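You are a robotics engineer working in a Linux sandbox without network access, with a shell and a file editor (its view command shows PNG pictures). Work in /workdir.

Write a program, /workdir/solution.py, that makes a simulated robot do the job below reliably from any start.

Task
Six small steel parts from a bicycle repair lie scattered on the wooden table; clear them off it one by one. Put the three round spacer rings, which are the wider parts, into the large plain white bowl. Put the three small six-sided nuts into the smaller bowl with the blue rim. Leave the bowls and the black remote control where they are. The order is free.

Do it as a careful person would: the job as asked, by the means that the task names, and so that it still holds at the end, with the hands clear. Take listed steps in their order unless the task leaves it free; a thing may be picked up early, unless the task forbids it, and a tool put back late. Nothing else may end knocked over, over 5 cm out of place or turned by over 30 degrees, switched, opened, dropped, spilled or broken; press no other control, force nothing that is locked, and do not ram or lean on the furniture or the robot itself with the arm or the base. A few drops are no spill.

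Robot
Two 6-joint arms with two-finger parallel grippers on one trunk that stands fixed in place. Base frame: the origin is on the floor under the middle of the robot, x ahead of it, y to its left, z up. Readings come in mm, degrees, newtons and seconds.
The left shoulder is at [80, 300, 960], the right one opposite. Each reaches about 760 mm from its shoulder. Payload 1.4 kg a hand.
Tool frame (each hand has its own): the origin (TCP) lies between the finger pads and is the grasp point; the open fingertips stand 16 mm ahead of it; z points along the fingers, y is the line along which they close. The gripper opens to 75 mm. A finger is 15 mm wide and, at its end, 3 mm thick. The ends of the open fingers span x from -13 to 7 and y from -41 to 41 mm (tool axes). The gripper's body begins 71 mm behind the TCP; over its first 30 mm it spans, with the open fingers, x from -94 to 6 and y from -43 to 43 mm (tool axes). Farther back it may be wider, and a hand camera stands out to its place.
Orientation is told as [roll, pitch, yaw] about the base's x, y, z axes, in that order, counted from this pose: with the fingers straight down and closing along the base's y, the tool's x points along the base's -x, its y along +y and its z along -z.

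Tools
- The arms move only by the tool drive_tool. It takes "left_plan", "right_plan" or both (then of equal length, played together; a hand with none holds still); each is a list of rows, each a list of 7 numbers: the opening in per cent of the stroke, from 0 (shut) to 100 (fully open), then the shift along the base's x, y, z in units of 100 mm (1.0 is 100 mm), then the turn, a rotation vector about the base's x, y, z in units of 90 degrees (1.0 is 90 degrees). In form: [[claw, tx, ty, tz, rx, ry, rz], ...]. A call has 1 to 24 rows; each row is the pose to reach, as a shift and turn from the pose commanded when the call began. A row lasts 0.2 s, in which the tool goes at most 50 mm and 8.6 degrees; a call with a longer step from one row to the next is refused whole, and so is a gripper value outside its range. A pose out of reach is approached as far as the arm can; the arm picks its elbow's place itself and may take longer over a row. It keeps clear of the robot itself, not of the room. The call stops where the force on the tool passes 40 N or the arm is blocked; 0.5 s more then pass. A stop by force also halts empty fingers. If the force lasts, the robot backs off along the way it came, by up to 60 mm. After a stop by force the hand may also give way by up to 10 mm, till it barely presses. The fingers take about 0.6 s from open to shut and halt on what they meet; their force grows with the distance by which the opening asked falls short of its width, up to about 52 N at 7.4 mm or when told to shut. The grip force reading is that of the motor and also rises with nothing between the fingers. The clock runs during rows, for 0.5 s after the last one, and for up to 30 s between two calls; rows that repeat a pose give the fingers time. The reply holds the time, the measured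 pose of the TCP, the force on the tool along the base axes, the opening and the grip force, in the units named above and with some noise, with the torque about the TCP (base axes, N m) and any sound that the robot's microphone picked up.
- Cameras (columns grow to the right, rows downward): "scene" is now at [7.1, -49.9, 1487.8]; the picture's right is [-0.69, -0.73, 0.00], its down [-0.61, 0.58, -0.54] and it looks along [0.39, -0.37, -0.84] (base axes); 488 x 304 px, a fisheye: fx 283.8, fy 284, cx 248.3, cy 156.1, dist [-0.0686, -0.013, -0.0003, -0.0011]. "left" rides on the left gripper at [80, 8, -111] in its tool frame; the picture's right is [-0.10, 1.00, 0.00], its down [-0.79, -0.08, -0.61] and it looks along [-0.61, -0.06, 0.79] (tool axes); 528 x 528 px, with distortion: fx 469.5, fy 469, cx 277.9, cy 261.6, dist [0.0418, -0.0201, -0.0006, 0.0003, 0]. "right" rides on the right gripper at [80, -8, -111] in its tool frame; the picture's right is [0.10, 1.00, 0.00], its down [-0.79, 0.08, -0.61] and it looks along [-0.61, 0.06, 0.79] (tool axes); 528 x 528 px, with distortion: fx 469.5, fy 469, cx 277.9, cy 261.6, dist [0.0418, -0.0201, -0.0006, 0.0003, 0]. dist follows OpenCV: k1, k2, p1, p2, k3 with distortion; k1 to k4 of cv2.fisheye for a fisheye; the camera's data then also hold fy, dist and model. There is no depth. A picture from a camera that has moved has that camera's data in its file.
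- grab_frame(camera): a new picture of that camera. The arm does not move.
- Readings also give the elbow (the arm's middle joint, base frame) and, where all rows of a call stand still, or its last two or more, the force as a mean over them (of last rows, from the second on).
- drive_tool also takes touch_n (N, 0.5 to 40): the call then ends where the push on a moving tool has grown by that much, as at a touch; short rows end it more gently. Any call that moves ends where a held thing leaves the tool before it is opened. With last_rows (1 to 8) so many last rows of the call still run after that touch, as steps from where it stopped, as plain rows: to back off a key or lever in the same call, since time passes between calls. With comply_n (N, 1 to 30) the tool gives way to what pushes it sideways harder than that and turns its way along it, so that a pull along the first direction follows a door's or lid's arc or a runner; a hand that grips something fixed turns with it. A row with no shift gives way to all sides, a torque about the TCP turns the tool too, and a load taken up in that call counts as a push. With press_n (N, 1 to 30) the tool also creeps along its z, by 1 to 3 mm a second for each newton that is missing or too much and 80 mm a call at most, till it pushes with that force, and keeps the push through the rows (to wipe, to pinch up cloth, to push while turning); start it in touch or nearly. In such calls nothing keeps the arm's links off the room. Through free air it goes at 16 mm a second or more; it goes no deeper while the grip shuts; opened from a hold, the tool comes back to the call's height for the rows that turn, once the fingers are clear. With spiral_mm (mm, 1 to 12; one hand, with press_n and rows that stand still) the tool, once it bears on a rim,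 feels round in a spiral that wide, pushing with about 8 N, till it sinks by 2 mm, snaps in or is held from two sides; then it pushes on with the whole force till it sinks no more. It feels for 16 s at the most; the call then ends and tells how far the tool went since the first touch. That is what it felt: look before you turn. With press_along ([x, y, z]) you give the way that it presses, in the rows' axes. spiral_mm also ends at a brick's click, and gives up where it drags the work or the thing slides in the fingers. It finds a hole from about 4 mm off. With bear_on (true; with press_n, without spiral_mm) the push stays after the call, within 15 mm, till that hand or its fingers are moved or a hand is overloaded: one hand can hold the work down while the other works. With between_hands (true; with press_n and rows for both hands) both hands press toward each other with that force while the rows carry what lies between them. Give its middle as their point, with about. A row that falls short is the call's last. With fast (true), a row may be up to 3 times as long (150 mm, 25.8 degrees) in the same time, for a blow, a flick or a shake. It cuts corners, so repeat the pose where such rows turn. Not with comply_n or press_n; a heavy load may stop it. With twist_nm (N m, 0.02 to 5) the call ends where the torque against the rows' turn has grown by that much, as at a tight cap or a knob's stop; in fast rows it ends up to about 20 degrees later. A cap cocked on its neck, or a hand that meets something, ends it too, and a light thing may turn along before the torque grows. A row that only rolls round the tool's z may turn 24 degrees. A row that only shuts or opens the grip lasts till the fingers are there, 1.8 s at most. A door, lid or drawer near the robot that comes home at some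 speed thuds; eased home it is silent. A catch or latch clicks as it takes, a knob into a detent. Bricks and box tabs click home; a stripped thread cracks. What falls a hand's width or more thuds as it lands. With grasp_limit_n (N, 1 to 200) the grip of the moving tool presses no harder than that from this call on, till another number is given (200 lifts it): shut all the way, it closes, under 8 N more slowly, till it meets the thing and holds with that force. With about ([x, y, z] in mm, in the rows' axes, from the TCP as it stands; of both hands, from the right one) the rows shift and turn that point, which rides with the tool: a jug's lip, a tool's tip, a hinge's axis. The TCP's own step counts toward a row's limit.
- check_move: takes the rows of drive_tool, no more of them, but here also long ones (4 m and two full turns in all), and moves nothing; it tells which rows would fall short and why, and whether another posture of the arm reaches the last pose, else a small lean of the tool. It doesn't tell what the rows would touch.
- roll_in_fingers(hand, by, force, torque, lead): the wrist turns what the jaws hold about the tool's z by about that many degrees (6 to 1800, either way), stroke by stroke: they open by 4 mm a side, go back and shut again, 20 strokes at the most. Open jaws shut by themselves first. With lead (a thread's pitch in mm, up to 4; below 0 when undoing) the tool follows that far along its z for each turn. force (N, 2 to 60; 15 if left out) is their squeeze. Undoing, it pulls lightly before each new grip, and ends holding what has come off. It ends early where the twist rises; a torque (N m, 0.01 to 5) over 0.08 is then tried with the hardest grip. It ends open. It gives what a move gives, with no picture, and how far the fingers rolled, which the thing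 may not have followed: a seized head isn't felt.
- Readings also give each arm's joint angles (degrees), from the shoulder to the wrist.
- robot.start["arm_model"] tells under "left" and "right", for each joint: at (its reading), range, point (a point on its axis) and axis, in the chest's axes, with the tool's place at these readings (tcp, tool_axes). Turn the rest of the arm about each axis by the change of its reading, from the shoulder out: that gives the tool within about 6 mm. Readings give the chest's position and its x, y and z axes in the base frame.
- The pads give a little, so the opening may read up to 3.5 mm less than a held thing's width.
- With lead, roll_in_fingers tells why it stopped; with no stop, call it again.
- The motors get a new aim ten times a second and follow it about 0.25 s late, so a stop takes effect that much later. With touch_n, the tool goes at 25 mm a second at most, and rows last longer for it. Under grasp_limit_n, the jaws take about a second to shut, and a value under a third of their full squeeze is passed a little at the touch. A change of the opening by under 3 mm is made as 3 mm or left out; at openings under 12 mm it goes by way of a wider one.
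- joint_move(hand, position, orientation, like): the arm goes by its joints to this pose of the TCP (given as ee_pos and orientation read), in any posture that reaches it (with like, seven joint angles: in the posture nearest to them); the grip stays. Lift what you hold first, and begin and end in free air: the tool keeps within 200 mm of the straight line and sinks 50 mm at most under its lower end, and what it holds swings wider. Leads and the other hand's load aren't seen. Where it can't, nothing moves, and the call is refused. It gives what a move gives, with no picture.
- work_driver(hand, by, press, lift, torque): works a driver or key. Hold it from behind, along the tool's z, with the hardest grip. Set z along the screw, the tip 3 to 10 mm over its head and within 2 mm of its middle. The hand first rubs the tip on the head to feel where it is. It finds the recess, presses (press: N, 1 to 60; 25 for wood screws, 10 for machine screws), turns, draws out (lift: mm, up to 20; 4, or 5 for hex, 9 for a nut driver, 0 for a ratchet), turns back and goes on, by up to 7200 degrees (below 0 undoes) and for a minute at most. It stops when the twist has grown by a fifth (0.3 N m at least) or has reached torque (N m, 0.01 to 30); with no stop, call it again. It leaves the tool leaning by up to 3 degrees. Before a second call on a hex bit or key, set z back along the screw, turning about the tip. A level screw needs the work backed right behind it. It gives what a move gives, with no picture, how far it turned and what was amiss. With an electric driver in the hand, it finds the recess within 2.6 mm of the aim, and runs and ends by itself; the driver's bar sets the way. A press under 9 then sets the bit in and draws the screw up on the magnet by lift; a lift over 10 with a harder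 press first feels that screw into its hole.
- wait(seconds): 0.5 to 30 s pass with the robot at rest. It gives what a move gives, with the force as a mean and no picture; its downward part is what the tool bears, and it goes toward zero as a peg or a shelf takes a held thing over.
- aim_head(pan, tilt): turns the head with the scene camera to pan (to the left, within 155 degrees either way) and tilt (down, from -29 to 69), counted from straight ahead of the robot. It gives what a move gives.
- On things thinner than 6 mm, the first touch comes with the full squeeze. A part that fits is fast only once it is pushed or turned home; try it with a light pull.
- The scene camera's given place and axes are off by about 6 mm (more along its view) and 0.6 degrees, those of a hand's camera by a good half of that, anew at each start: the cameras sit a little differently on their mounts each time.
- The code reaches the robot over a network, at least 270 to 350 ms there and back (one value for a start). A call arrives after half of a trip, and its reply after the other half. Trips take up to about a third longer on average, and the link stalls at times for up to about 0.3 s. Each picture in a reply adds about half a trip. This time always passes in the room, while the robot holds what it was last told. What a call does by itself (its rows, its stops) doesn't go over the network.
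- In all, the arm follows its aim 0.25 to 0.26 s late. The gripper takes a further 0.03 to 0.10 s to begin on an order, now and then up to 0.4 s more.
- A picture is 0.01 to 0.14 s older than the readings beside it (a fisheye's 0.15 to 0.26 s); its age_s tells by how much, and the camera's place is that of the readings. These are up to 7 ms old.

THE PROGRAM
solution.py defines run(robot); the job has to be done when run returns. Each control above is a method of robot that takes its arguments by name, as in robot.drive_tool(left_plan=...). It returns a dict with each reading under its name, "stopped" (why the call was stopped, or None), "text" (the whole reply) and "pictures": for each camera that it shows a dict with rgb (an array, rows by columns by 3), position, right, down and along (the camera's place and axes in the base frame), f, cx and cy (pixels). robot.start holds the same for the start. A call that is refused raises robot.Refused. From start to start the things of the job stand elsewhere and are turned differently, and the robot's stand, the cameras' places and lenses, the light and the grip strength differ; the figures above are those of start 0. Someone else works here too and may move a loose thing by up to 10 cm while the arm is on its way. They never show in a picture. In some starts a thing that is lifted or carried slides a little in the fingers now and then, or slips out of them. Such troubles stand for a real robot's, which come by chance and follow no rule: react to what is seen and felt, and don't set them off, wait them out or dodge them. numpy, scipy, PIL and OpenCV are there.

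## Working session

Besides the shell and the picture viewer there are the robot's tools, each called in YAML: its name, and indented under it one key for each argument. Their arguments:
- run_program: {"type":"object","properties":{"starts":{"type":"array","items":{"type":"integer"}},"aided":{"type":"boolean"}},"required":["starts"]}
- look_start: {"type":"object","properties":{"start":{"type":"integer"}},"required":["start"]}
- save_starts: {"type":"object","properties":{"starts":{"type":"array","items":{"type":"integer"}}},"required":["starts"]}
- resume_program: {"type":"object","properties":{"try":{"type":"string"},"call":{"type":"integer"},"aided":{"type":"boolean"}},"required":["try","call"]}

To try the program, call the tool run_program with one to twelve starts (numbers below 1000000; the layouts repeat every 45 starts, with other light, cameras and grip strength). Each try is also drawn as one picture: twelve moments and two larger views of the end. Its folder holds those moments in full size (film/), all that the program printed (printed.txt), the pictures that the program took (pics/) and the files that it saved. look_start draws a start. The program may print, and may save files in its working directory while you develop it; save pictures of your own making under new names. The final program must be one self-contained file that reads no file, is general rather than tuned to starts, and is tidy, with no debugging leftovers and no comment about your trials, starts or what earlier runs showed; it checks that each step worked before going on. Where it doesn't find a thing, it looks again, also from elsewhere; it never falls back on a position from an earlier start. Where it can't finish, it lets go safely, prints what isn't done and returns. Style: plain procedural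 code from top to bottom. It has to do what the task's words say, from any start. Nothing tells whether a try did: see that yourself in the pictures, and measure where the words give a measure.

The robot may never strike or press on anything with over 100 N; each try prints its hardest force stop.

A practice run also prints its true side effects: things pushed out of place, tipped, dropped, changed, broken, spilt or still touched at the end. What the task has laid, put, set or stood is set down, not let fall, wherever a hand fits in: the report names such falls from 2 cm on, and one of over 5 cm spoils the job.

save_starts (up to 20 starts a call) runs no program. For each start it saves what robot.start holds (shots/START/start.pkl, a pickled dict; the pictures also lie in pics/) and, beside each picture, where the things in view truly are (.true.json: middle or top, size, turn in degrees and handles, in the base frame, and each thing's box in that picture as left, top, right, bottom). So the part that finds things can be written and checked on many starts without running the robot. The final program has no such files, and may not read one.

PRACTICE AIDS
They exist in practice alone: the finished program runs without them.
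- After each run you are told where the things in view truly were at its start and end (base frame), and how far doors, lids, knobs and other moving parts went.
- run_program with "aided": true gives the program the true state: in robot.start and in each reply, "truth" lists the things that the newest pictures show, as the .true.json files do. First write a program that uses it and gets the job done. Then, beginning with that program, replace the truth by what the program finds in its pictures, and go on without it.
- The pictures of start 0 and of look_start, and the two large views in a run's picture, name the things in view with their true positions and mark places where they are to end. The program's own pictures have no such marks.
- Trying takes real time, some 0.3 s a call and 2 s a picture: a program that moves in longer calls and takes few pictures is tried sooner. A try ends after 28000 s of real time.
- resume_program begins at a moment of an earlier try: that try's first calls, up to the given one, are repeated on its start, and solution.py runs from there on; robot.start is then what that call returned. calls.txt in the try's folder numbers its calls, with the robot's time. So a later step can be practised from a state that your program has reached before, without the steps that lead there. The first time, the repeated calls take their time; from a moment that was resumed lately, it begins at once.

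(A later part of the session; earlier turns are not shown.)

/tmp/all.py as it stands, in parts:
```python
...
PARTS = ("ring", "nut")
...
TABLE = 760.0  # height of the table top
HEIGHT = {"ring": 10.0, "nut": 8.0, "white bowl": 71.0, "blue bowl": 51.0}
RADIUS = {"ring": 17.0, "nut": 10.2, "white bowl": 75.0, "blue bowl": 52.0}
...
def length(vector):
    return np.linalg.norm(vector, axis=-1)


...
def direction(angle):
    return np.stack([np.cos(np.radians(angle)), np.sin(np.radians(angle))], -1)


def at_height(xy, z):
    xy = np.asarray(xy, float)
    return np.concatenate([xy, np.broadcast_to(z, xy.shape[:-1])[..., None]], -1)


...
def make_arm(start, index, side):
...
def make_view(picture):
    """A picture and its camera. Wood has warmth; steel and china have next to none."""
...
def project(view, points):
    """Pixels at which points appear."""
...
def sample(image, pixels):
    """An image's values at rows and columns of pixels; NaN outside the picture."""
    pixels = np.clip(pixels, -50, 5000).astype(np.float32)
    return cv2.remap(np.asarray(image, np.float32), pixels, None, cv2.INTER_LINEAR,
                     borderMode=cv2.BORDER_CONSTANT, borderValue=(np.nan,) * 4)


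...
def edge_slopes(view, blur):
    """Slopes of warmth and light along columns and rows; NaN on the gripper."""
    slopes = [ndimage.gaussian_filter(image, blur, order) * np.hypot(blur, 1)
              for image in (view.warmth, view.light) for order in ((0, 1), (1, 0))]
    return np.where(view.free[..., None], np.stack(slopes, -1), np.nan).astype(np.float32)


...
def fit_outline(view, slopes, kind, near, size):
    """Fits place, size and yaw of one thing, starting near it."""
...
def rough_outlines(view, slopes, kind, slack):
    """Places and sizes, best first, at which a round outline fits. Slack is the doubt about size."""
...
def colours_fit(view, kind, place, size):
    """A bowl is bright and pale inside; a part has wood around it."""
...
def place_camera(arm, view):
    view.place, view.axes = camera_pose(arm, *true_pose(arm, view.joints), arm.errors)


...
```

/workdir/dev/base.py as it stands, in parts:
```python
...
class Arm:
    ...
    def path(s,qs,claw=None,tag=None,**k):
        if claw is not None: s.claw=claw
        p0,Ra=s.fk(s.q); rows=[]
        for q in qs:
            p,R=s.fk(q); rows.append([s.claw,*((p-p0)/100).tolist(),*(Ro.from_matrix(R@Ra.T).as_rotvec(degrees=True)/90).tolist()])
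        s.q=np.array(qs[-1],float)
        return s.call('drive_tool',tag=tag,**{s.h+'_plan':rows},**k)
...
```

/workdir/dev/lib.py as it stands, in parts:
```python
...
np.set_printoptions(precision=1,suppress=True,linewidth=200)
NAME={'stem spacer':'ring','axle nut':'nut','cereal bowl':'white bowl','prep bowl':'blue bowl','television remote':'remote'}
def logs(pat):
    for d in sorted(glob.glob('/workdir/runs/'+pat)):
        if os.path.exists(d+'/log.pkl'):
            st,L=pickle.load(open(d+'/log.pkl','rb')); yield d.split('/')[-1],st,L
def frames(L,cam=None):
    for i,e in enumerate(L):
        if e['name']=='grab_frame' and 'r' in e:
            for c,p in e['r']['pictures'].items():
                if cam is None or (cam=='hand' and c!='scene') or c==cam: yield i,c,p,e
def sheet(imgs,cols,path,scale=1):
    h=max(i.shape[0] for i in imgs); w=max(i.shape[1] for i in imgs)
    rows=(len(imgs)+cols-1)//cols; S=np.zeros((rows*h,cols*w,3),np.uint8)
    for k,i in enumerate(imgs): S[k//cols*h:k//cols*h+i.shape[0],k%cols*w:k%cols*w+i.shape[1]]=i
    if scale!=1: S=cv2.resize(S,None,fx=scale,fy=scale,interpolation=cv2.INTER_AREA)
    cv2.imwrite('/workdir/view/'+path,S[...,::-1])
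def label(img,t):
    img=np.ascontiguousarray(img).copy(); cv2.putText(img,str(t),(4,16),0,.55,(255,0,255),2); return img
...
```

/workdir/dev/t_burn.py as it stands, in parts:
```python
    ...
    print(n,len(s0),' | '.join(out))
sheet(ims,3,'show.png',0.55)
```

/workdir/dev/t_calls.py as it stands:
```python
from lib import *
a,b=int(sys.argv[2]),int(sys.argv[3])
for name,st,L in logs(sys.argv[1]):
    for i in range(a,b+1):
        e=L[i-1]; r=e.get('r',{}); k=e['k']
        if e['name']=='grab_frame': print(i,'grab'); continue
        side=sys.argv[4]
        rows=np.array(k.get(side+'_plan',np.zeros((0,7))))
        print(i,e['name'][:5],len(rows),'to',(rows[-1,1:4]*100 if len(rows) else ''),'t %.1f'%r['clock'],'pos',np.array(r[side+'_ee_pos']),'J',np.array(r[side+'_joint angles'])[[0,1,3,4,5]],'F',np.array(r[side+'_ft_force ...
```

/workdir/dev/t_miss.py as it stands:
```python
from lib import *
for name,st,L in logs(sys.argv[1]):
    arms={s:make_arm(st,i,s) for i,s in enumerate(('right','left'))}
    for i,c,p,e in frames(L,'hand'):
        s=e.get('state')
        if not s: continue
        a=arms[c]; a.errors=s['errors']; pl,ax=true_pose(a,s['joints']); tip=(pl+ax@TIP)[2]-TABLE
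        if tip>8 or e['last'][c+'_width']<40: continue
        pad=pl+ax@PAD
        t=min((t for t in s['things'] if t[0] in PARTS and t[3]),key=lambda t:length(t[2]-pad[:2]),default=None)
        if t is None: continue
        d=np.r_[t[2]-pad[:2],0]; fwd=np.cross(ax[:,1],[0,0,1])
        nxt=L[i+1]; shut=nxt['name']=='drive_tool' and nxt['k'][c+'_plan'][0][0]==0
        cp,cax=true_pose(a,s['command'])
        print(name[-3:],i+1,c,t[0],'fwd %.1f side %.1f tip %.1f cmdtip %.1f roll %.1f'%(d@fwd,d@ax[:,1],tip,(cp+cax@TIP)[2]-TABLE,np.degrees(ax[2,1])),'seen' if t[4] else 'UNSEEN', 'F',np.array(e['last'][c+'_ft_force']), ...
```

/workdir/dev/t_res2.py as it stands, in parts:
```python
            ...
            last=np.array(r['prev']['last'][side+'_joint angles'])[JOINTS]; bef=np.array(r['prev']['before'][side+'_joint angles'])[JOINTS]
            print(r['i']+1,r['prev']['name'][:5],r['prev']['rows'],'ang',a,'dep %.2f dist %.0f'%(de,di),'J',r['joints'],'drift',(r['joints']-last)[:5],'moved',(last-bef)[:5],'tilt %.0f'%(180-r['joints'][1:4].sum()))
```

```bash
cd /workdir/dev; export OMP_NUM_THREADS=1 OPENBLAS_NUM_THREADS=1; cat > t_over.py <<'EOF'
"""t_over.py RUN calls : pictures with the logged things drawn through the logged calibration, and all raw fits."""
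from lib import *
pat=sys.argv[1]; ids=[int(a) for a in sys.argv[2:]]
for name,st,L in logs(pat):
    arms={s:make_arm(st,i,s) for i,s in enumerate(('right','left'))}; ims=[]
    for i in ids:
        e=L[i-1]; (c,p),=e['r']['pictures'].items(); s=e['state']; a=arms[c]; a.errors=s['errors']
        v=make_view(p); v.joints=s['joints']; place_camera(a,v); img=np.ascontiguousarray(p['rgb']).copy()
        for k,idx,pl,present,seen in s['things']:
            if present or idx==s['things'][-1][1]:
                px=project(v,at_height(pl,TABLE+HEIGHT[k]))
                if (px>0).all() and (px<528).all(): cv2.putText(img,k[0]+str(idx),tuple((px+[14,-8]).astype(int)),0,.5,(0,0,255) if seen else (255,0,0),1); cv2.drawMarker(img,tuple(px.astype(int)),(0,0,255),0,6)
        coarse,fine=edge_slopes(v,1.8),edge_slopes(v,1.0)
        print(i,c,'cam',v.place,'err',s['errors'])
        for k in PARTS:
            for pl,sz in rough_outlines(v,coarse,k,0.06)[:6]:
                f=fit_outline(v,fine,k,pl,sz)
                if f.score>0.55: print('   ',k,f.place,'size %.2f score %.2f share %.2f'%(f.size,f.score,f.share),'col',colours_fit(v,k,pl,sz),'dist %.0f'%length(at_height(f.place,TABLE)-v.place))
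        ims.append(label(img,'%d %s'%(i,c)))
    sheet(ims,min(len(ims),3),'show.png',0.9)
EOF
python3 t_over.py 021_start333 82 89 154 203 223 226
```

```text
82 left cam [376.   31.7 995.5] err [-0.2 -0.5  0.3 -0.1 -0.2  2.6  0.3  0.4  0.2  4.5 -0.8  0.1  0.  -0.5  0.1  2.5  2.   1.1  0.4  0.6]
    ring [ 501.2 -352.6] size 0.50 score 0.64 share 0.44 col False dist 468
    nut [648.8 -56.3] size 0.98 score 1.01 share 1.00 col True dist 371
    nut [ 548.8 -134.2] size 0.83 score 0.83 share 1.00 col True dist 336
    nut [ 540.2 -355. ] size 0.91 score 0.65 share 0.44 col False dist 482
    nut [ 458.9 -356.1] size 0.91 score 0.59 share 0.45 col True dist 461
    nut [ 499.9 -355.6] size 0.92 score 0.64 share 0.45 col True dist 470
    nut [ 480.8 -356.7] size 0.94 score 0.58 share 0.45 col True dist 466
89 right cam [ 395.9 -198.3 1023.5] err [-0.1  0.  -0.2 -1.5 -0.6  0.5  0.1  0.   0.  -3.5 -5.8  5.8  0.   0.   0.1 -2.3 -2.4  0.1 -0.5 -0.1]
    ring [758.   -1.4] size 1.08 score 0.59 share 1.00 col False dist 489
    nut [649.  -55.8] size 1.01 score 0.97 share 1.00 col True dist 392
    nut [ 547.  -131.3] size 0.96 score 0.85 share 1.00 col True dist 311
    nut [758.4  20.2] size 1.09 score 0.58 share 1.00 col False dist 499
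    nut [770.  -13.6] size 1.00 score 0.56 share 1.00 col False dist 494
154 left cam [429.   88.9 971.9] err [-0.4 -0.6  0.3  0.2 -0.2  2.7  0.4  0.3  0.2  4.6 -0.8  0.2 -0.  -0.5  0.1  5.   4.3  1.3  0.3  0.3]
    ring [792.  -19.8] size 0.93 score 0.79 share 0.36 col True dist 434
    ring [791.7  -0.6] size 0.94 score 0.69 share 0.40 col False dist 429
    ring [810.8  33.1] size 0.22 score 0.82 share 1.00 col False dist 440
    nut [801.4  -7.6] size 0.95 score 1.09 share 0.45 col False dist 439
    nut [651.6 -50.9] size 0.97 score 0.95 share 1.00 col True dist 338
    nut [ 554.8 -133.8] size 0.87 score 0.81 share 1.00 col True dist 332
    nut [821.3  40.6] size 0.39 score 0.90 share 1.00 col False dist 448
    nut [870.2 -64. ] size 0.73 score 0.70 share 0.39 col False dist 513
    nut [825.6 -42.6] size 0.97 score 0.69 share 0.33 col False dist 468
203 left cam [523.2 124.6 939.9] err [-0.5 -0.6  0.3  0.3 -0.2  2.7  0.5  0.3  0.2  4.7 -0.7  0.3 -0.  -0.5  0.1  5.6  3.9  1.3  0.2  0.2]
    ring [922.1 -33.8] size 0.27 score 0.96 share 1.00 col True dist 465
    nut [925.4 -40.6] size 0.49 score 1.17 share 1.00 col True dist 471
    nut [926.4  -6.8] size 0.50 score 1.01 share 1.00 col True dist 461
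    nut [916.4 -59. ] size 0.45 score 1.11 share 1.00 col True dist 470
    nut [925.3 -40.6] size 0.50 score 1.17 share 1.00 col True dist 470
    nut [788.7 -23.2] size 0.87 score 0.55 share 1.00 col False dist 353
    nut [756.5  16.8] size 0.94 score 0.57 share 1.00 col False dist 314
223 left cam [521.3 125.  938.6] err [-0.6 -0.6  0.3  0.3 -0.2  2.7  0.5  0.3  0.2  4.7 -0.7  0.3 -0.  -0.6  0.1  6.4  3.8  1.3  0.2  0.1]
    ring [923.5  -2.4] size 0.23 score 0.90 share 1.00 col True dist 458
    ring [767.6  31.2] size 0.96 score 0.55 share 1.00 col False dist 318
    nut [920.3 -56.2] size 0.47 score 1.15 share 1.00 col True dist 473
    nut [928.  -39.9] size 0.50 score 1.16 share 1.00 col True dist 474
    nut [928.6  -5.2] size 0.46 score 1.01 share 1.00 col True dist 463
    nut [809.4  24.3] size 0.36 score 0.99 share 1.00 col False dist 354
    nut [757.2  11.9] size 1.01 score 0.57 share 1.00 col False dist 317
226 left cam [366.1  45.  973.3] err [-0.6 -0.6  0.3  0.3 -0.2  2.7  0.5  0.3  0.2  4.7 -0.7  0.3 -0.  -0.6  0.1  6.4  3.8  1.3  0.2  0.1]
    nut [651.9 -49.2] size 1.00 score 1.01 share 1.00 col True dist 369
    nut [ 556.6 -131.9] size 0.85 score 0.85 share 1.00 col True dist 336
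    nut [ 523. -347.] size 0.96 score 0.63 share 0.41 col True dist 473
    nut [ 543.5 -347.8] size 0.96 score 0.61 share 0.36 col True dist 481
    nut [ 513.2 -347.1] size 0.95 score 0.62 share 0.42 col True dist 470
    nut [ 462.8 -347.8] size 1.01 score 0.57 share 0.45 col True dist 457
```

View /workdir/view/show.png

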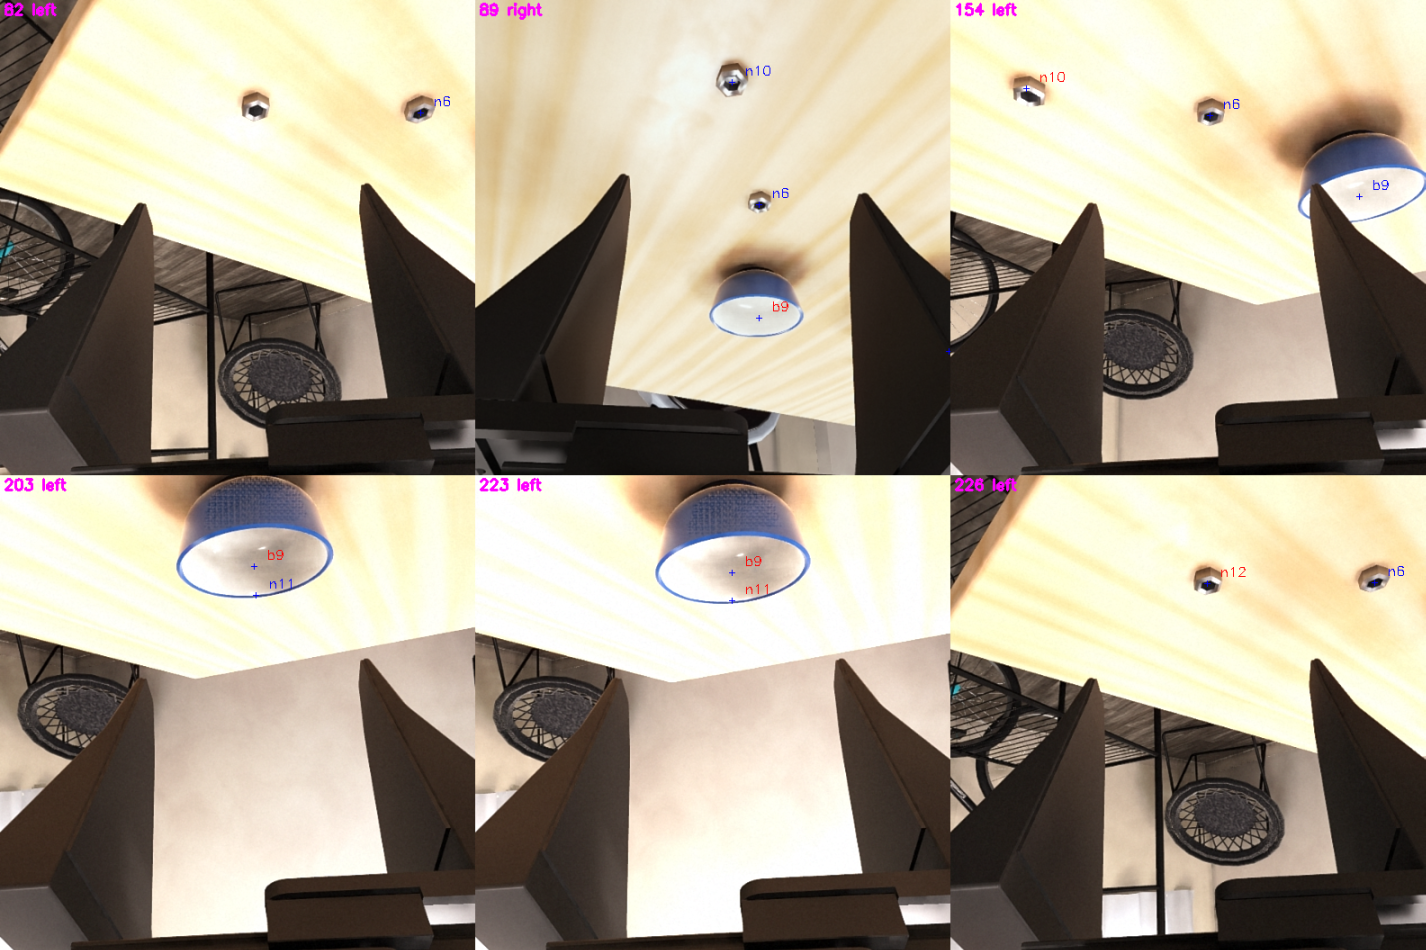

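```bash
cd /workdir/dev; export OMP_NUM_THREADS=1 OPENBLAS_NUM_THREADS=1; cat > /tmp/b.py <<'EOF'
import sys; sys.path.insert(0,'/workdir/dev')
from lib import *
for pat,ids in (('021_start333',(41,151,203,223,292,220)),('021_start205',(27,392))):
  for name,st,L in logs(pat):
    arms={s:make_arm(st,i,s) for i,s in enumerate(('right','left'))}
    for i in ids:
        e=L[i-1]; (c,p),=e['r']['pictures'].items(); s=e['state']; a=arms[c]; a.errors=s['errors']
        v=make_view(p); v.joints=s['joints']; place_camera(a,v)
        coarse,fine=edge_slopes(v,3.0),edge_slopes(v,1.0); k='blue bowl'
        print(name,i,c,'wood warmth %.3f bright %.0f'%(v.wood_warmth,v.brightness))
        for pl,sz in rough_outlines(v,coarse,k,0.06)[:2]:
            f=fit_outline(v,fine,k,pl,sz)
            px=project(v,at_height(pl+sz*0.7*RADIUS[k]*direction(np.arange(0,360,10)),TABLE+HEIGHT[k]))
            print('   ',f.place,'size %.2f score %.2f share %.2f'%(f.size,f.score,f.share),'col',colours_fit(v,k,pl,sz),'warmth inside',np.round(100*np.nanpercentile(sample(v.warmth,px[None]),[10,40,60,90])))
EOF
python3 /tmp/b.py; sed -n 1,32p ../runs/021_start340/notes.txt | cut -c1-200; python3 t_calls.py 021_start340 46 66 right
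```

```text
021_start333 41 left wood warmth 0.144 bright 255
    [780.4   2.4] size 1.04 score 1.41 share 1.00 col False warmth inside [-0.  8. 14. 15.]
    [780.5   2.4] size 1.04 score 1.41 share 1.00 col False warmth inside [ 0.  8. 14. 15.]
021_start333 151 left wood warmth 0.158 bright 255
    [775.  14.] size 1.00 score 1.41 share 1.00 col False warmth inside [ 1.  8. 13. 15.]
    [775.  14.] size 1.00 score 1.41 share 1.00 col False warmth inside [ 0.  8. 13. 15.]
021_start333 203 left wood warmth 0.153 bright 255
    [775.5  16.5] size 1.00 score 1.41 share 1.00 col False warmth inside [ 0.  8. 14. 15.]
    [775.5  16.5] size 1.00 score 1.41 share 1.00 col False warmth inside [ 0.  7. 14. 16.]
021_start333 223 left wood warmth 0.139 bright 255
    [776.2  17.6] size 1.00 score 1.40 share 1.00 col False warmth inside [ 0.  7. 14. 15.]
    [776.1  17.6] size 1.00 score 1.40 share 1.00 col False warmth inside [-0.  6. 14. 15.]
021_start333 292 left wood warmth 0.154 bright 255
    [777.4  18.6] size 1.00 score 1.41 share 1.00 col False warmth inside [ 1.  8. 14. 15.]
    [777.4  18.6] size 1.00 score 1.41 share 1.00 col False warmth inside [ 0.  7. 13. 15.]
021_start333 220 left wood warmth 0.143 bright 255
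    [776.   17.7] size 0.99 score 1.38 share 0.74 col True warmth inside [-0. -0.  0.  0.]
    [776.   17.7] size 0.99 score 1.38 share 0.74 col True warmth inside [-0.  0.  0.  0.]
021_start205 27 left wood warmth 0.395 bright 211
    [ 663.7 -153.1] size 0.85 score 0.62 share 0.51 col False warmth inside [31. 39. 45. 58.]
    [ 664.2 -152.2] size 0.84 score 0.62 share 0.52 col False warmth inside [26. 37. 44. 58.]
021_start205 392 right wood warmth 0.361 bright 255
    [ 817.8 -212.1] size 1.00 score 1.28 share 1.00 col True warmth inside [13. 15. 17. 20.]
    [ 817.9 -212.2] size 1.00 score 1.28 share 1.00 col True warmth inside [12. 15. 17. 20.]
   5 overview [[612.0, -22.0], [642.0, -376.0], [644.0, -250.0], [650.0, 126.0], [678.0, 192.0], [722.0, 46.0], [772.0, -328.0], [812.0, -206.0]]
   8 look right seen ['n0', 'n1', 'n2'] NEW n0 [ 648.7 -243.6] NEW n1 [ 789.4 -316.9] NEW n2 [ 658.4 -375.4]
  11 look right seen ['n0', 'n2']
  14 look right seen ['n0', 'n1', 'n2']
  18 look left seen ['r3', 'r4', 'r5'] NEW r3 [690.9 187.1] NEW r4 [588.3 -25.5] NEW r5 [635.5 112. ]
  21 look left seen ['r3', 'r5']
  24 look left seen ['r3', 'r5']
  27 look left seen ['b6', 'w7'] NEW b6 [ 821.7 -234.4] NEW w7 [768.9  51.4]
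  31 look right seen ['w7']
  34 look right seen ['b6']
  37 look right seen ['n0', 'n2', 'b6']
  40 look right seen ['n0']
  43 look right seen ['n0']
  47 look right seen ['n0']
  48 pick right nut 0 [ 634.7 -252.4] OK present True width 21.0 elbow 57.4 cost 13.0 open 46.0 head 30 tilt 30
  51 look right seen ['b6']
  57   settle missing [ -2.6  -1.6 -15. ] width 21.0
  58 release FAILED 47.4 head 7 tilt 66 [ 786.9 -213.4  814.8]
  62   settle missing [0.2 0.  0.3] width 21.0
  64 release OK 4.4 head 19 tilt 28 [ 595.2 -115.6  777.7]
  64 BRING FAILED nut width 29.9 [ 592.4 -117.7  842.3]
  69 overview [[606.0, -112.0], [612.0, -20.0], [642.0, -376.0], [650.0, 126.0], [678.0, 192.0], [722.0, 46.0], [772.0, -328.0], [812.0, -208.0]]
  72 look right seen ['r4', 'b6', 'w7', 'n8'] NEW n8 [ 601.4 -115.3]
  75 look right seen ['r4', 'n8']
  78 look right seen ['r4', 'b6', 'n8']
  81 look right seen ['r4'] GONE n8
  81 pick right nut 8 [ 600. -116.] FAILED present False width 47.7 elbow 50.0
  87 overview [[572.0, -156.0], [612.0, -20.0], [642.0, -376.0], [650.0, 126.0], [678.0, 192.0], [722.0, 46.0], [772.0, -328.0], [812.0, -206.0]]
  90 look right seen ['r4', 'w7', 'n9'] NEW n9 [ 565.2 -158.6]
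  93 look right seen ['n9']
  96 look right seen ['r4', 'n9']
  99 look right seen ['n9']
46 wait 0 to  t 74.8 pos [ 633.9 -246.4  780.8] J [ 3.1 62.6 57.5 31.5 75.5] F [-5.4  0.2  2.8] w 45.0 
47 grab
48 drive 1 to [0. 0. 0.] t 78.6 pos [ 634.  -245.5  780.7] J [ 3.2 62.6 57.5 31.5 75.3] F [-6.2 -0.3  2. ] w 21.0 
49 drive 11 to [ 53.4  24.  152.8] t 83.7 pos [ 684.9 -224.6  915.5] J [ 6.7 55.4 47.  32.2 88.1] F [ 7.1  0.1 -0.8] w 21.0 
50 wait 0 to  t 85.4 pos [ 684.8 -224.5  915.4] J [ 6.7 55.4 47.  32.2 88.1] F [6.2 0.  0.3] w 21.0 
51 grab
52 drive 12 to [ 97.8  18.1 -60.8] t 92.0 pos [ 781.7 -205.2  867.8] J [ 7.4 72.7 40.2 -1.1 88.8] F [-13.9  -1.5   1.2] w 21.0 
53 drive 4 to [ 0.   0.  -0.3] t 93.7 pos [ 783.7 -205.3  869.6] J [ 7.4 73.1 39.4 -1.1 88.8] F [-13.8  -2.3   0.7] w 21.0 
54 drive 6 to [  5.6   1.  -40.7] t 95.8 pos [ 789.1 -205.   831.2] J [ 7.4 80.3 33.2 -1.5 89.1] F [-10.6  -1.6   2. ] w 21.0 
55 drive 4 to [ -3.    1.6 -12.7] t 97.5 pos [ 787.7 -203.5  819.1] J [ 7.6 82.9 29.3  1.4 89.2] F [-11.2  -1.6   2.2] w 21.0 
56 drive 4 to [ 3.1  0.5 15.6] t 99.1 pos [ 788.1 -202.4  819.6] J [ 7.7 81.9 32.1 -1.5 89.3] F [-8.8 -1.5  0.8] w 21.0 
57 drive 4 to [ 0.4 -0.2  2.4] t 100.8 pos [ 791.  -201.5  837. ] J [ 7.7 81.3 29.8  1.  89.4] F [-9.7 -0.6  1.9] w 21.0 
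58 drive 5 to [-6.1 -2.9 35.4] t 102.6 pos [ 778.4 -204.   847.7] J [ 7.7 74.  41.2 -2.2 89.4] F [11.5  1.3 -2.2] w 21.0 
59 drive 15 to [-187.3   96.5   -2.2] t 107.9 pos [ 593.  -111.2  850.2] J [19.4 56.1 53.2 42.3 88.8] F [-2.2 -1.3 -3.1] w 21.0 
60 drive 4 to [ 0. -0.  0.] t 109.6 pos [ 593.1 -111.1  850.4] J [19.4 56.1 53.2 42.3 88.8] F [-1.2 -1.1 -2. ] w 21.0 
61 drive 11 to [  0.8   0.7 -78.3] t 112.8 pos [ 599.1 -106.7  791.5] J [19.7 60.1 59.8 30.2 88.9] F [ 0.5 -0.6  0.9] w 21.0 
62 drive 4 to [-2.7 -0.1 -9.2] t 114.5 pos [ 596.4 -106.8  781.9] J [19.7 60.9 60.4 29.5 88.8] F [-12.2  -4.4   1.6] w 21.0 
63 drive 1 to [0. 0. 0.] t 115.8 pos [ 596.8 -107.2  781.4] J [19.7 61.1 60.1 29.7 88.8] F [-5.6 -3.   1.7] w 29.9 
64 drive 9 to [ 1.9 -0.6 87.5] t 118.4 pos [ 593.1 -109.5  846.8] J [19.6 56.9 52.3 42.8 88.7] F [ 0.2  1.  -2.1] w 29.9 
65 aim_h 0 to  t 121.9 pos [ 593.3 -109.4  847.3] J [19.6 56.9 52.3 42.8 88.7] F [ 1.4 -0.9 -3. ] w 29.9 
66 drive 4 to [-1.3 -0.8 53.7] t 123.6 pos [ 595.7 -109.9  910. ] J [19.5 56.5 39.2 55.2 88.8] F [-3.4 -1.2 -1.4] w 74.7 
```

```bash
cd /workdir/dev; export OMP_NUM_THREADS=1 OPENBLAS_NUM_THREADS=1; python3 t_miss.py "021_start[13][0-2,4-9]?" | grep -v "^205"; python3 t_miss.py 021_start212; python3 t_calls.py 021_start318 50 62 right; sed -n 1,25p ../runs/021_start162/notes.txt | cut -c1-200
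```

```text
162 52 right nut fwd -2.3 side -0.5 tip 2.1 cmdtip -9.0 roll -0.1 seen F [-0.8  0.5  6.5] 
162 59 right nut fwd 0.9 side 0.1 tip 2.0 cmdtip -7.4 roll -0.2 seen F [-0.2  1.2  4.8] SHUT 20.7
162 114 right nut fwd -0.1 side 0.5 tip -0.3 cmdtip -3.9 roll -0.1 UNSEEN F [-1.7 -1.   3.9] SHUT 20.7
162 138 right nut fwd -0.2 side 0.7 tip -0.1 cmdtip -7.1 roll -0.5 UNSEEN F [-1.4 -1.5  4.1] SHUT 20.7
162 162 left ring fwd -0.4 side -0.0 tip -1.0 cmdtip -4.2 roll 0.1 seen F [0.2 0.6 3.6] SHUT 28.9
162 188 left ring fwd -0.6 side 0.0 tip 0.5 cmdtip -7.1 roll -0.1 seen F [0.1 0.3 4.1] SHUT 28.9
162 212 right ring fwd -0.2 side 0.4 tip -0.5 cmdtip -6.3 roll -0.2 UNSEEN F [-1.3 -2.   2.8] SHUT 28.9
183 49 right nut fwd -0.2 side 0.1 tip 0.6 cmdtip -7.1 roll -0.2 seen F [-2.5 -0.9  2.4] SHUT 21.0
183 74 right nut fwd -0.5 side 0.4 tip -0.4 cmdtip -11.0 roll -0.1 seen F [-4.1 -2.   2.4] SHUT 21.0
183 97 right nut fwd -0.3 side 0.5 tip -0.7 cmdtip -11.0 roll -0.1 seen F [-3.5 -0.5  1.8] SHUT 21.0
183 125 left ring fwd -2.3 side 0.8 tip 1.0 cmdtip -12.7 roll -0.2 seen F [-0.1  0.2  3. ] 
183 132 left ring fwd 0.6 side 0.6 tip 1.2 cmdtip -6.4 roll -0.1 seen F [ 6.6 -5.2  3.6] SHUT 28.6
183 158 left ring fwd -1.1 side -0.1 tip 0.5 cmdtip -14.9 roll -0.1 seen F [-3.   3.9  2.5] SHUT 31.9
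183 186 left ring fwd -1.5 side -0.1 tip -0.0 cmdtip -9.5 roll 0.1 seen F [-6.8  2.2  2.3] SHUT 33.0
195 51 right nut fwd -1.1 side 0.6 tip 0.4 cmdtip -12.7 roll -0.1 seen F [0.1 0.5 5.2] SHUT 20.9
195 77 right nut fwd -1.5 side -0.1 tip -0.1 cmdtip -12.3 roll -0.0 seen F [-1.7  0.2  3.5] SHUT 20.9
195 102 right nut fwd -1.3 side 0.3 tip -0.2 cmdtip -12.2 roll -0.4 seen F [-3.6  0.2  2.8] SHUT 20.9
195 127 right ring fwd -2.4 side 0.8 tip 1.9 cmdtip -13.3 roll -0.1 seen F [-3.5 -3.7  4.2] 
195 134 right ring fwd 1.4 side 0.6 tip 1.6 cmdtip -6.9 roll -0.1 seen F [4.6 4.4 3.2] SHUT 32.9
195 160 right ring fwd -1.7 side 0.9 tip -0.2 cmdtip -12.4 roll 0.1 seen F [6.1 2.2 4.3] SHUT 32.8
195 186 right ring fwd -2.2 side 0.8 tip 0.1 cmdtip -13.9 roll 0.1 seen F [0.6 0.3 1.9] 
195 193 right ring fwd 1.2 side 0.6 tip 1.7 cmdtip -2.9 roll 0.0 seen F [-7. -5.  1.] 
195 197 right ring fwd 5.0 side 0.4 tip 0.7 cmdtip 1.8 roll -0.0 seen F [6.  4.4 0.2] SHUT 28.7
199 52 right nut fwd -1.1 side 0.3 tip 0.2 cmdtip -8.2 roll -0.2 seen F [0.7 0.6 2.2] SHUT 21.0
199 78 right nut fwd -1.4 side 0.4 tip 0.5 cmdtip -10.1 roll 0.0 seen F [-3.9 -0.2  3.3] SHUT 21.0
199 105 right nut fwd -0.6 side 0.7 tip 0.4 cmdtip -14.3 roll -0.1 seen F [-6.2 -0.5  2.9] SHUT 20.8
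199 134 left ring fwd 0.1 side -0.3 tip 0.7 cmdtip -12.1 roll -0.2 UNSEEN F [-5.1  0.1  6.4] SHUT 33.0
199 159 left ring fwd -1.8 side 1.3 tip 0.4 cmdtip -14.1 roll -0.3 seen F [ 0.9 -0.7  4. ] 
199 166 left ring fwd 0.6 side -0.2 tip 1.2 cmdtip -3.2 roll 0.2 seen F [-4.6  3.4  0.5] SHUT 32.2
199 191 left ring fwd -1.0 side -0.2 tip 0.0 cmdtip -11.8 roll 0.1 seen F [ 1.5 -0.5  3.4] SHUT 32.8
318 47 right nut fwd -0.9 side 0.6 tip -0.0 cmdtip -7.6 roll -0.1 seen F [ 0.3 -0.8  3. ] SHUT 20.9
318 74 right nut fwd 0.0 side -0.6 tip -1.9 cmdtip -10.6 roll 0.1 seen F [-5.4 -1.   1.8] SHUT 20.9
318 100 right nut fwd 1.0 side 0.6 tip -0.7 cmdtip -12.4 roll -0.1 seen F [-3.9  0.   2. ] SHUT 20.9
318 130 left ring fwd -0.5 side 0.1 tip 1.3 cmdtip -15.2 roll -0.2 seen F [-6.5  5.3  3.3] 
318 135 left ring fwd -0.7 side 0.1 tip 1.7 cmdtip -3.7 roll -0.0 seen F [0.6 0.6 1. ] 
318 140 left ring fwd 2.5 side 0.0 tip 1.6 cmdtip -2.7 roll 0.0 seen F [ 5.6 -4.7  0.9] SHUT 28.9
318 166 left ring fwd -1.1 side -0.3 tip 0.8 cmdtip -18.2 roll -0.0 seen F [ 2.6 -2.4  4.4] 
318 173 left ring fwd 1.9 side -0.1 tip 1.5 cmdtip -6.8 roll 0.2 seen F [-6.   5.7  2.1] SHUT 32.1
318 199 left ring fwd 0.3 side -0.1 tip -0.7 cmdtip -9.1 roll 0.1 seen F [-7.2  2.   2.2] SHUT 32.9
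340 47 right nut fwd -0.4 side -0.2 tip -0.0 cmdtip -10.0 roll -0.0 seen F [-5.4  0.2  2.8] SHUT 21.0
340 103 right nut fwd -1.5 side 0.9 tip -0.5 cmdtip -10.1 roll -0.2 seen F [4.1 0.6 3.4] SHUT 21.0
340 127 right nut fwd -1.3 side 0.1 tip -0.9 cmdtip -12.3 roll -0.2 seen F [-3.7  0.8  2.2] SHUT 21.0
340 154 right nut fwd -1.9 side -0.8 tip 1.2 cmdtip -2.8 roll -0.2 UNSEEN F [ 5.2 -1.3 -0.9] 
340 161 right nut fwd 4.0 side 0.1 tip 1.6 cmdtip 0.1 roll 0.3 UNSEEN F [ 9.7 -0.4 -1.7] 
340 168 right nut fwd 10.7 side 0.5 tip 1.1 cmdtip -2.9 roll 0.3 UNSEEN F [-6.4  0.9  0.3] 
340 175 right nut fwd 3.9 side 0.2 tip 0.6 cmdtip -13.7 roll 0.2 UNSEEN F [-7.1 -0.5  0.6] 
340 211 left ring fwd -1.3 side -0.2 tip -0.2 cmdtip -13.0 roll -0.2 UNSEEN F [-3.5  2.3  0.8] SHUT 31.8
340 235 left ring fwd -0.9 side -0.5 tip -0.7 cmdtip -12.0 roll -0.1 seen F [-6.9  3.4  2.8] SHUT 31.8
340 261 left ring fwd -1.3 side 0.3 tip -0.4 cmdtip -11.4 roll 0.2 UNSEEN F [-6.9  1.4  1.6] SHUT 32.6
340 288 right nut fwd -1.8 side -0.2 tip 1.1 cmdtip -7.2 roll 0.1 UNSEEN F [ 8.4 -1.1 -0.7] 
340 295 right nut fwd 3.0 side -0.3 tip 1.3 cmdtip 2.8 roll -0.3 UNSEEN F [ 9.6 -0.2 -1.1] 
340 302 right nut fwd 7.7 side 0.6 tip 4.8 cmdtip -1.6 roll 0.3 UNSEEN F [-1.2  0.2  0.1] 
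340 309 right nut fwd 40.7 side 2.5 tip 2.0 cmdtip -6.8 roll -0.3 UNSEEN F [-2.6  0.6  2. ] 
340 343 right nut fwd -0.5 side 0.3 tip 1.2 cmdtip -0.6 roll -0.1 UNSEEN F [ 9.3 -0.1 -0.8] 
340 348 right nut fwd 5.2 side 0.8 tip 0.8 cmdtip -4.5 roll -0.0 UNSEEN F [-1.1  0.2  0.5] 
340 354 right nut fwd 0.5 side 0.4 tip 0.5 cmdtip -6.7 roll -0.1 UNSEEN F [ 8.  -0.5  0.1] SHUT 21.0
357 55 right nut fwd 0.2 side 0.1 tip -1.0 cmdtip -6.3 roll -0.1 seen F [-0.5  0.1  1.4] SHUT 20.8
357 78 right nut fwd 0.8 side -0.1 tip -0.5 cmdtip -8.6 roll -0.1 seen F [-0.8 -0.7  2.8] SHUT 21.0
357 102 right nut fwd -0.2 side 0.5 tip -0.5 cmdtip -8.7 roll -0.0 UNSEEN F [0.  0.6 0.9] SHUT 21.0
357 128 left ring fwd 0.3 side 0.3 tip -1.2 cmdtip -6.2 roll 0.1 seen F [ 0.4 -0.5  2.8] SHUT 29.0
357 153 left ring fwd -1.5 side -0.1 tip 0.5 cmdtip -10.6 roll -0.1 seen F [-3.1  2.6  5. ] 
357 157 left ring fwd -0.9 side 0.6 tip 0.2 cmdtip -13.0 roll -0.2 seen F [-1.6  1.4  6.5] SHUT 32.5
357 182 left ring fwd -0.7 side -0.4 tip 0.5 cmdtip -9.4 roll 0.0 seen F [0.1 0.3 4. ] SHUT 32.5
212 69 right nut fwd -0.2 side -1.0 tip 0.1 cmdtip -10.5 roll -0.0 seen F [-6.  -0.1  3.1] SHUT 20.8
212 95 right nut fwd -2.6 side 1.4 tip 0.0 cmdtip -13.6 roll -0.3 UNSEEN F [-4.7 -0.1  2.1] 
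212 101 right nut fwd 3.8 side 1.4 tip -0.1 cmdtip -9.8 roll -0.0 UNSEEN F [-6.3 -0.3  2. ] SHUT 18.2
212 128 left ring fwd -1.3 side 0.9 tip 0.6 cmdtip -9.6 roll -0.2 seen F [1.4 0.1 4.4] 
212 133 left ring fwd -1.0 side 0.4 tip 0.8 cmdtip -13.5 roll -0.2 seen F [ 0.4 -0.4  5.8] SHUT 29.0
212 159 left ring fwd -0.7 side -0.2 tip 0.7 cmdtip -15.9 roll 0.1 seen F [0.2 0.3 4.6] SHUT 33.0
212 186 right nut fwd -1.9 side -0.0 tip 1.4 cmdtip -12.1 roll 0.1 seen F [-4.9 -1.1  3.8] 
212 192 right nut fwd 0.6 side 0.5 tip 1.6 cmdtip -5.4 roll 0.0 seen F [-3.6 -1.   1.5] SHUT 20.8
212 219 left ring fwd -2.0 side -0.4 tip 1.3 cmdtip 1.2 roll -0.1 UNSEEN F [ 2.8 -0.8 -1. ] 
212 225 left ring fwd 3.1 side 0.1 tip 0.6 cmdtip -9.4 roll -0.1 UNSEEN F [ 0.  -0.9  2.5] SHUT 32.7
50 wait 0 to  t 86.6 pos [ 675.3 -178.1  932.1] J [10.7 51.  53.  27.8 88.1] F [-6.1 -1.  -1.1] w 20.7 
51 grab
52 drive 11 to [102.9  29.6 -61. ] t 93.0 pos [ 777.3 -149.9  872.6] J [11.4 72.7 41.3 -4.8 88.5] F [-17.8  -3.6   1.7] w 20.7 
53 drive 4 to [ 0.   0.  -0.4] t 94.7 pos [ 778.4 -149.2  873.4] J [11.4 73.1 40.6 -4.9 88.5] F [-7.6 -2.5  2. ] w 20.7 
54 drive 7 to [  7.9   2.2 -44.3] t 97.0 pos [ 798.  -144.1  863.5] J [11.5 84.7 22.1 -1.2 88.6] F [-9.5 -1.9  4.7] w 20.7 
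55 drive 4 to [-10.9  -0.9 -33.3] t 98.9 pos [ 784.2 -146.8  817.2] J [11.7 86.8 22.8  2.6 89.2] F [-9.9 -2.6  4.5] w 20.7 
56 drive 4 to [12.7  3.6 41.7] t 101.2 pos [ 784.8 -146.9  812.2] J [11.6 87.7 22.4  1.9 89.1] F [10.1  2.5 -2.6] w 20.7 stopped in row 4 
57 drive 4 to [ 3.2  4.5 20.1] t 103.3 pos [ 780.9 -146.   814.3] J [11.7 86.7 22.7  4.2 89. ] F [-12.1  -2.3   1.2] w 20.7 stopped in row 4 
58 drive 4 to [ 7.1  3.6 18. ] t 105.0 pos [ 786.6 -144.4  824.3] J [11.7 86.9 21.9  2.3 88.9] F [ 7.6  1.  -2. ] w 20.7 
59 drive 1 to [0. 0. 0.] t 106.2 pos [ 787.1 -144.2  827.8] J [11.8 85.8 23.9  0.9 89.1] F [-7.9 -2.4 -0.4] w 29.8 
60 drive 6 to [-9.7 -4.9 35.9] t 108.3 pos [ 778.9 -146.9  866.5] J [11.6 74.7 38.5 -3.6 88.7] F [12.1  2.9 -1.6] w 29.8 
61 drive 4 to [-3.3 -1.4 54. ] t 113.5 pos [ 773.5 -147.8  911.4] J [11.6 68.7 40.5 -0.1 88.7] F [12.2  3.6 -0.3] w 75.0 
62 joint 0 to  t 114.9 pos [ 560.  -214.9  922. ] J [ 9.1 43.3 58.7 54.9 88.5] F [0.9 0.7 1.7] w 75.0 
   5 overview [[266.0, -278.0], [292.0, 182.0], [298.0, -136.0], [360.0, 36.0], [372.0, -106.0], [392.0, -232.0], [450.0, -6.0], [482.0, -204.0]]
   8 look right seen ['n0', 'n1'] NEW n0 [ 272.4 -276.5] NEW n1 [ 309.1 -133.4]
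  11 look right seen ['n0', 'r2', 'n3'] NEW r2 [ 376.7 -102.8] NEW n3 [ 383.6 -231.6]
  14 look right seen ['n0', 'n1', 'n3']
  18 look left seen ['r4', 'r5', 'r6'] NEW r4 [297.7 184.3] NEW r5 [ 400.  -110.1] NEW r6 [355.1  26. ]
  21 look left seen ['r4', 'r6']
  21 REFUSED joint_move it found no way there; nothing moved
  25 look left seen ['r5', 'r6', 'n7'] NEW n7 [ 279.2 -142.2] GONE n1
  29 look right seen ['w8'] NEW w8 [500.  -18.2]
  32 look right seen ['b9'] NEW b9 [ 498.6 -207. ]
  36 look left seen ['w8', 'b9']
  40 look right seen ['n0', 'n3', 'n7', 'b9']
  43 look right seen ['n0']
  46 look right seen ['n0']
  52 look right seen ['n0']
  59 look right seen ['n0']
  60 pick right nut 0 [ 251.7 -281.8] OK present True width 20.7 elbow 151.7 cost 2.0 open 46.0 head 1 tilt 10
  63 look right seen ['b9']
  66   settle missing [-1.   0.7 -0.6] width 20.7
  68 release OK 15.2 head 12 tilt 20 [ 504.4 -210.9  787.6]
  72 look right seen ['n3', 'r5', 'n7', 'w8'] GONE r2
  75 look right seen ['n7']
  78 look right seen [] GONE n7
  78 pick right nut 7 [ 278.3 -135.4] FAILED present False width 45.5 elbow 130.5
  84 overview [[262.0, -180.0], [292.0, 182.0], [360.0, 36.0], [372.0, -106.0], [392.0, -232.0], [450.0, -6.0], [484.0, -206.0], [530.0, -210.0]]
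```

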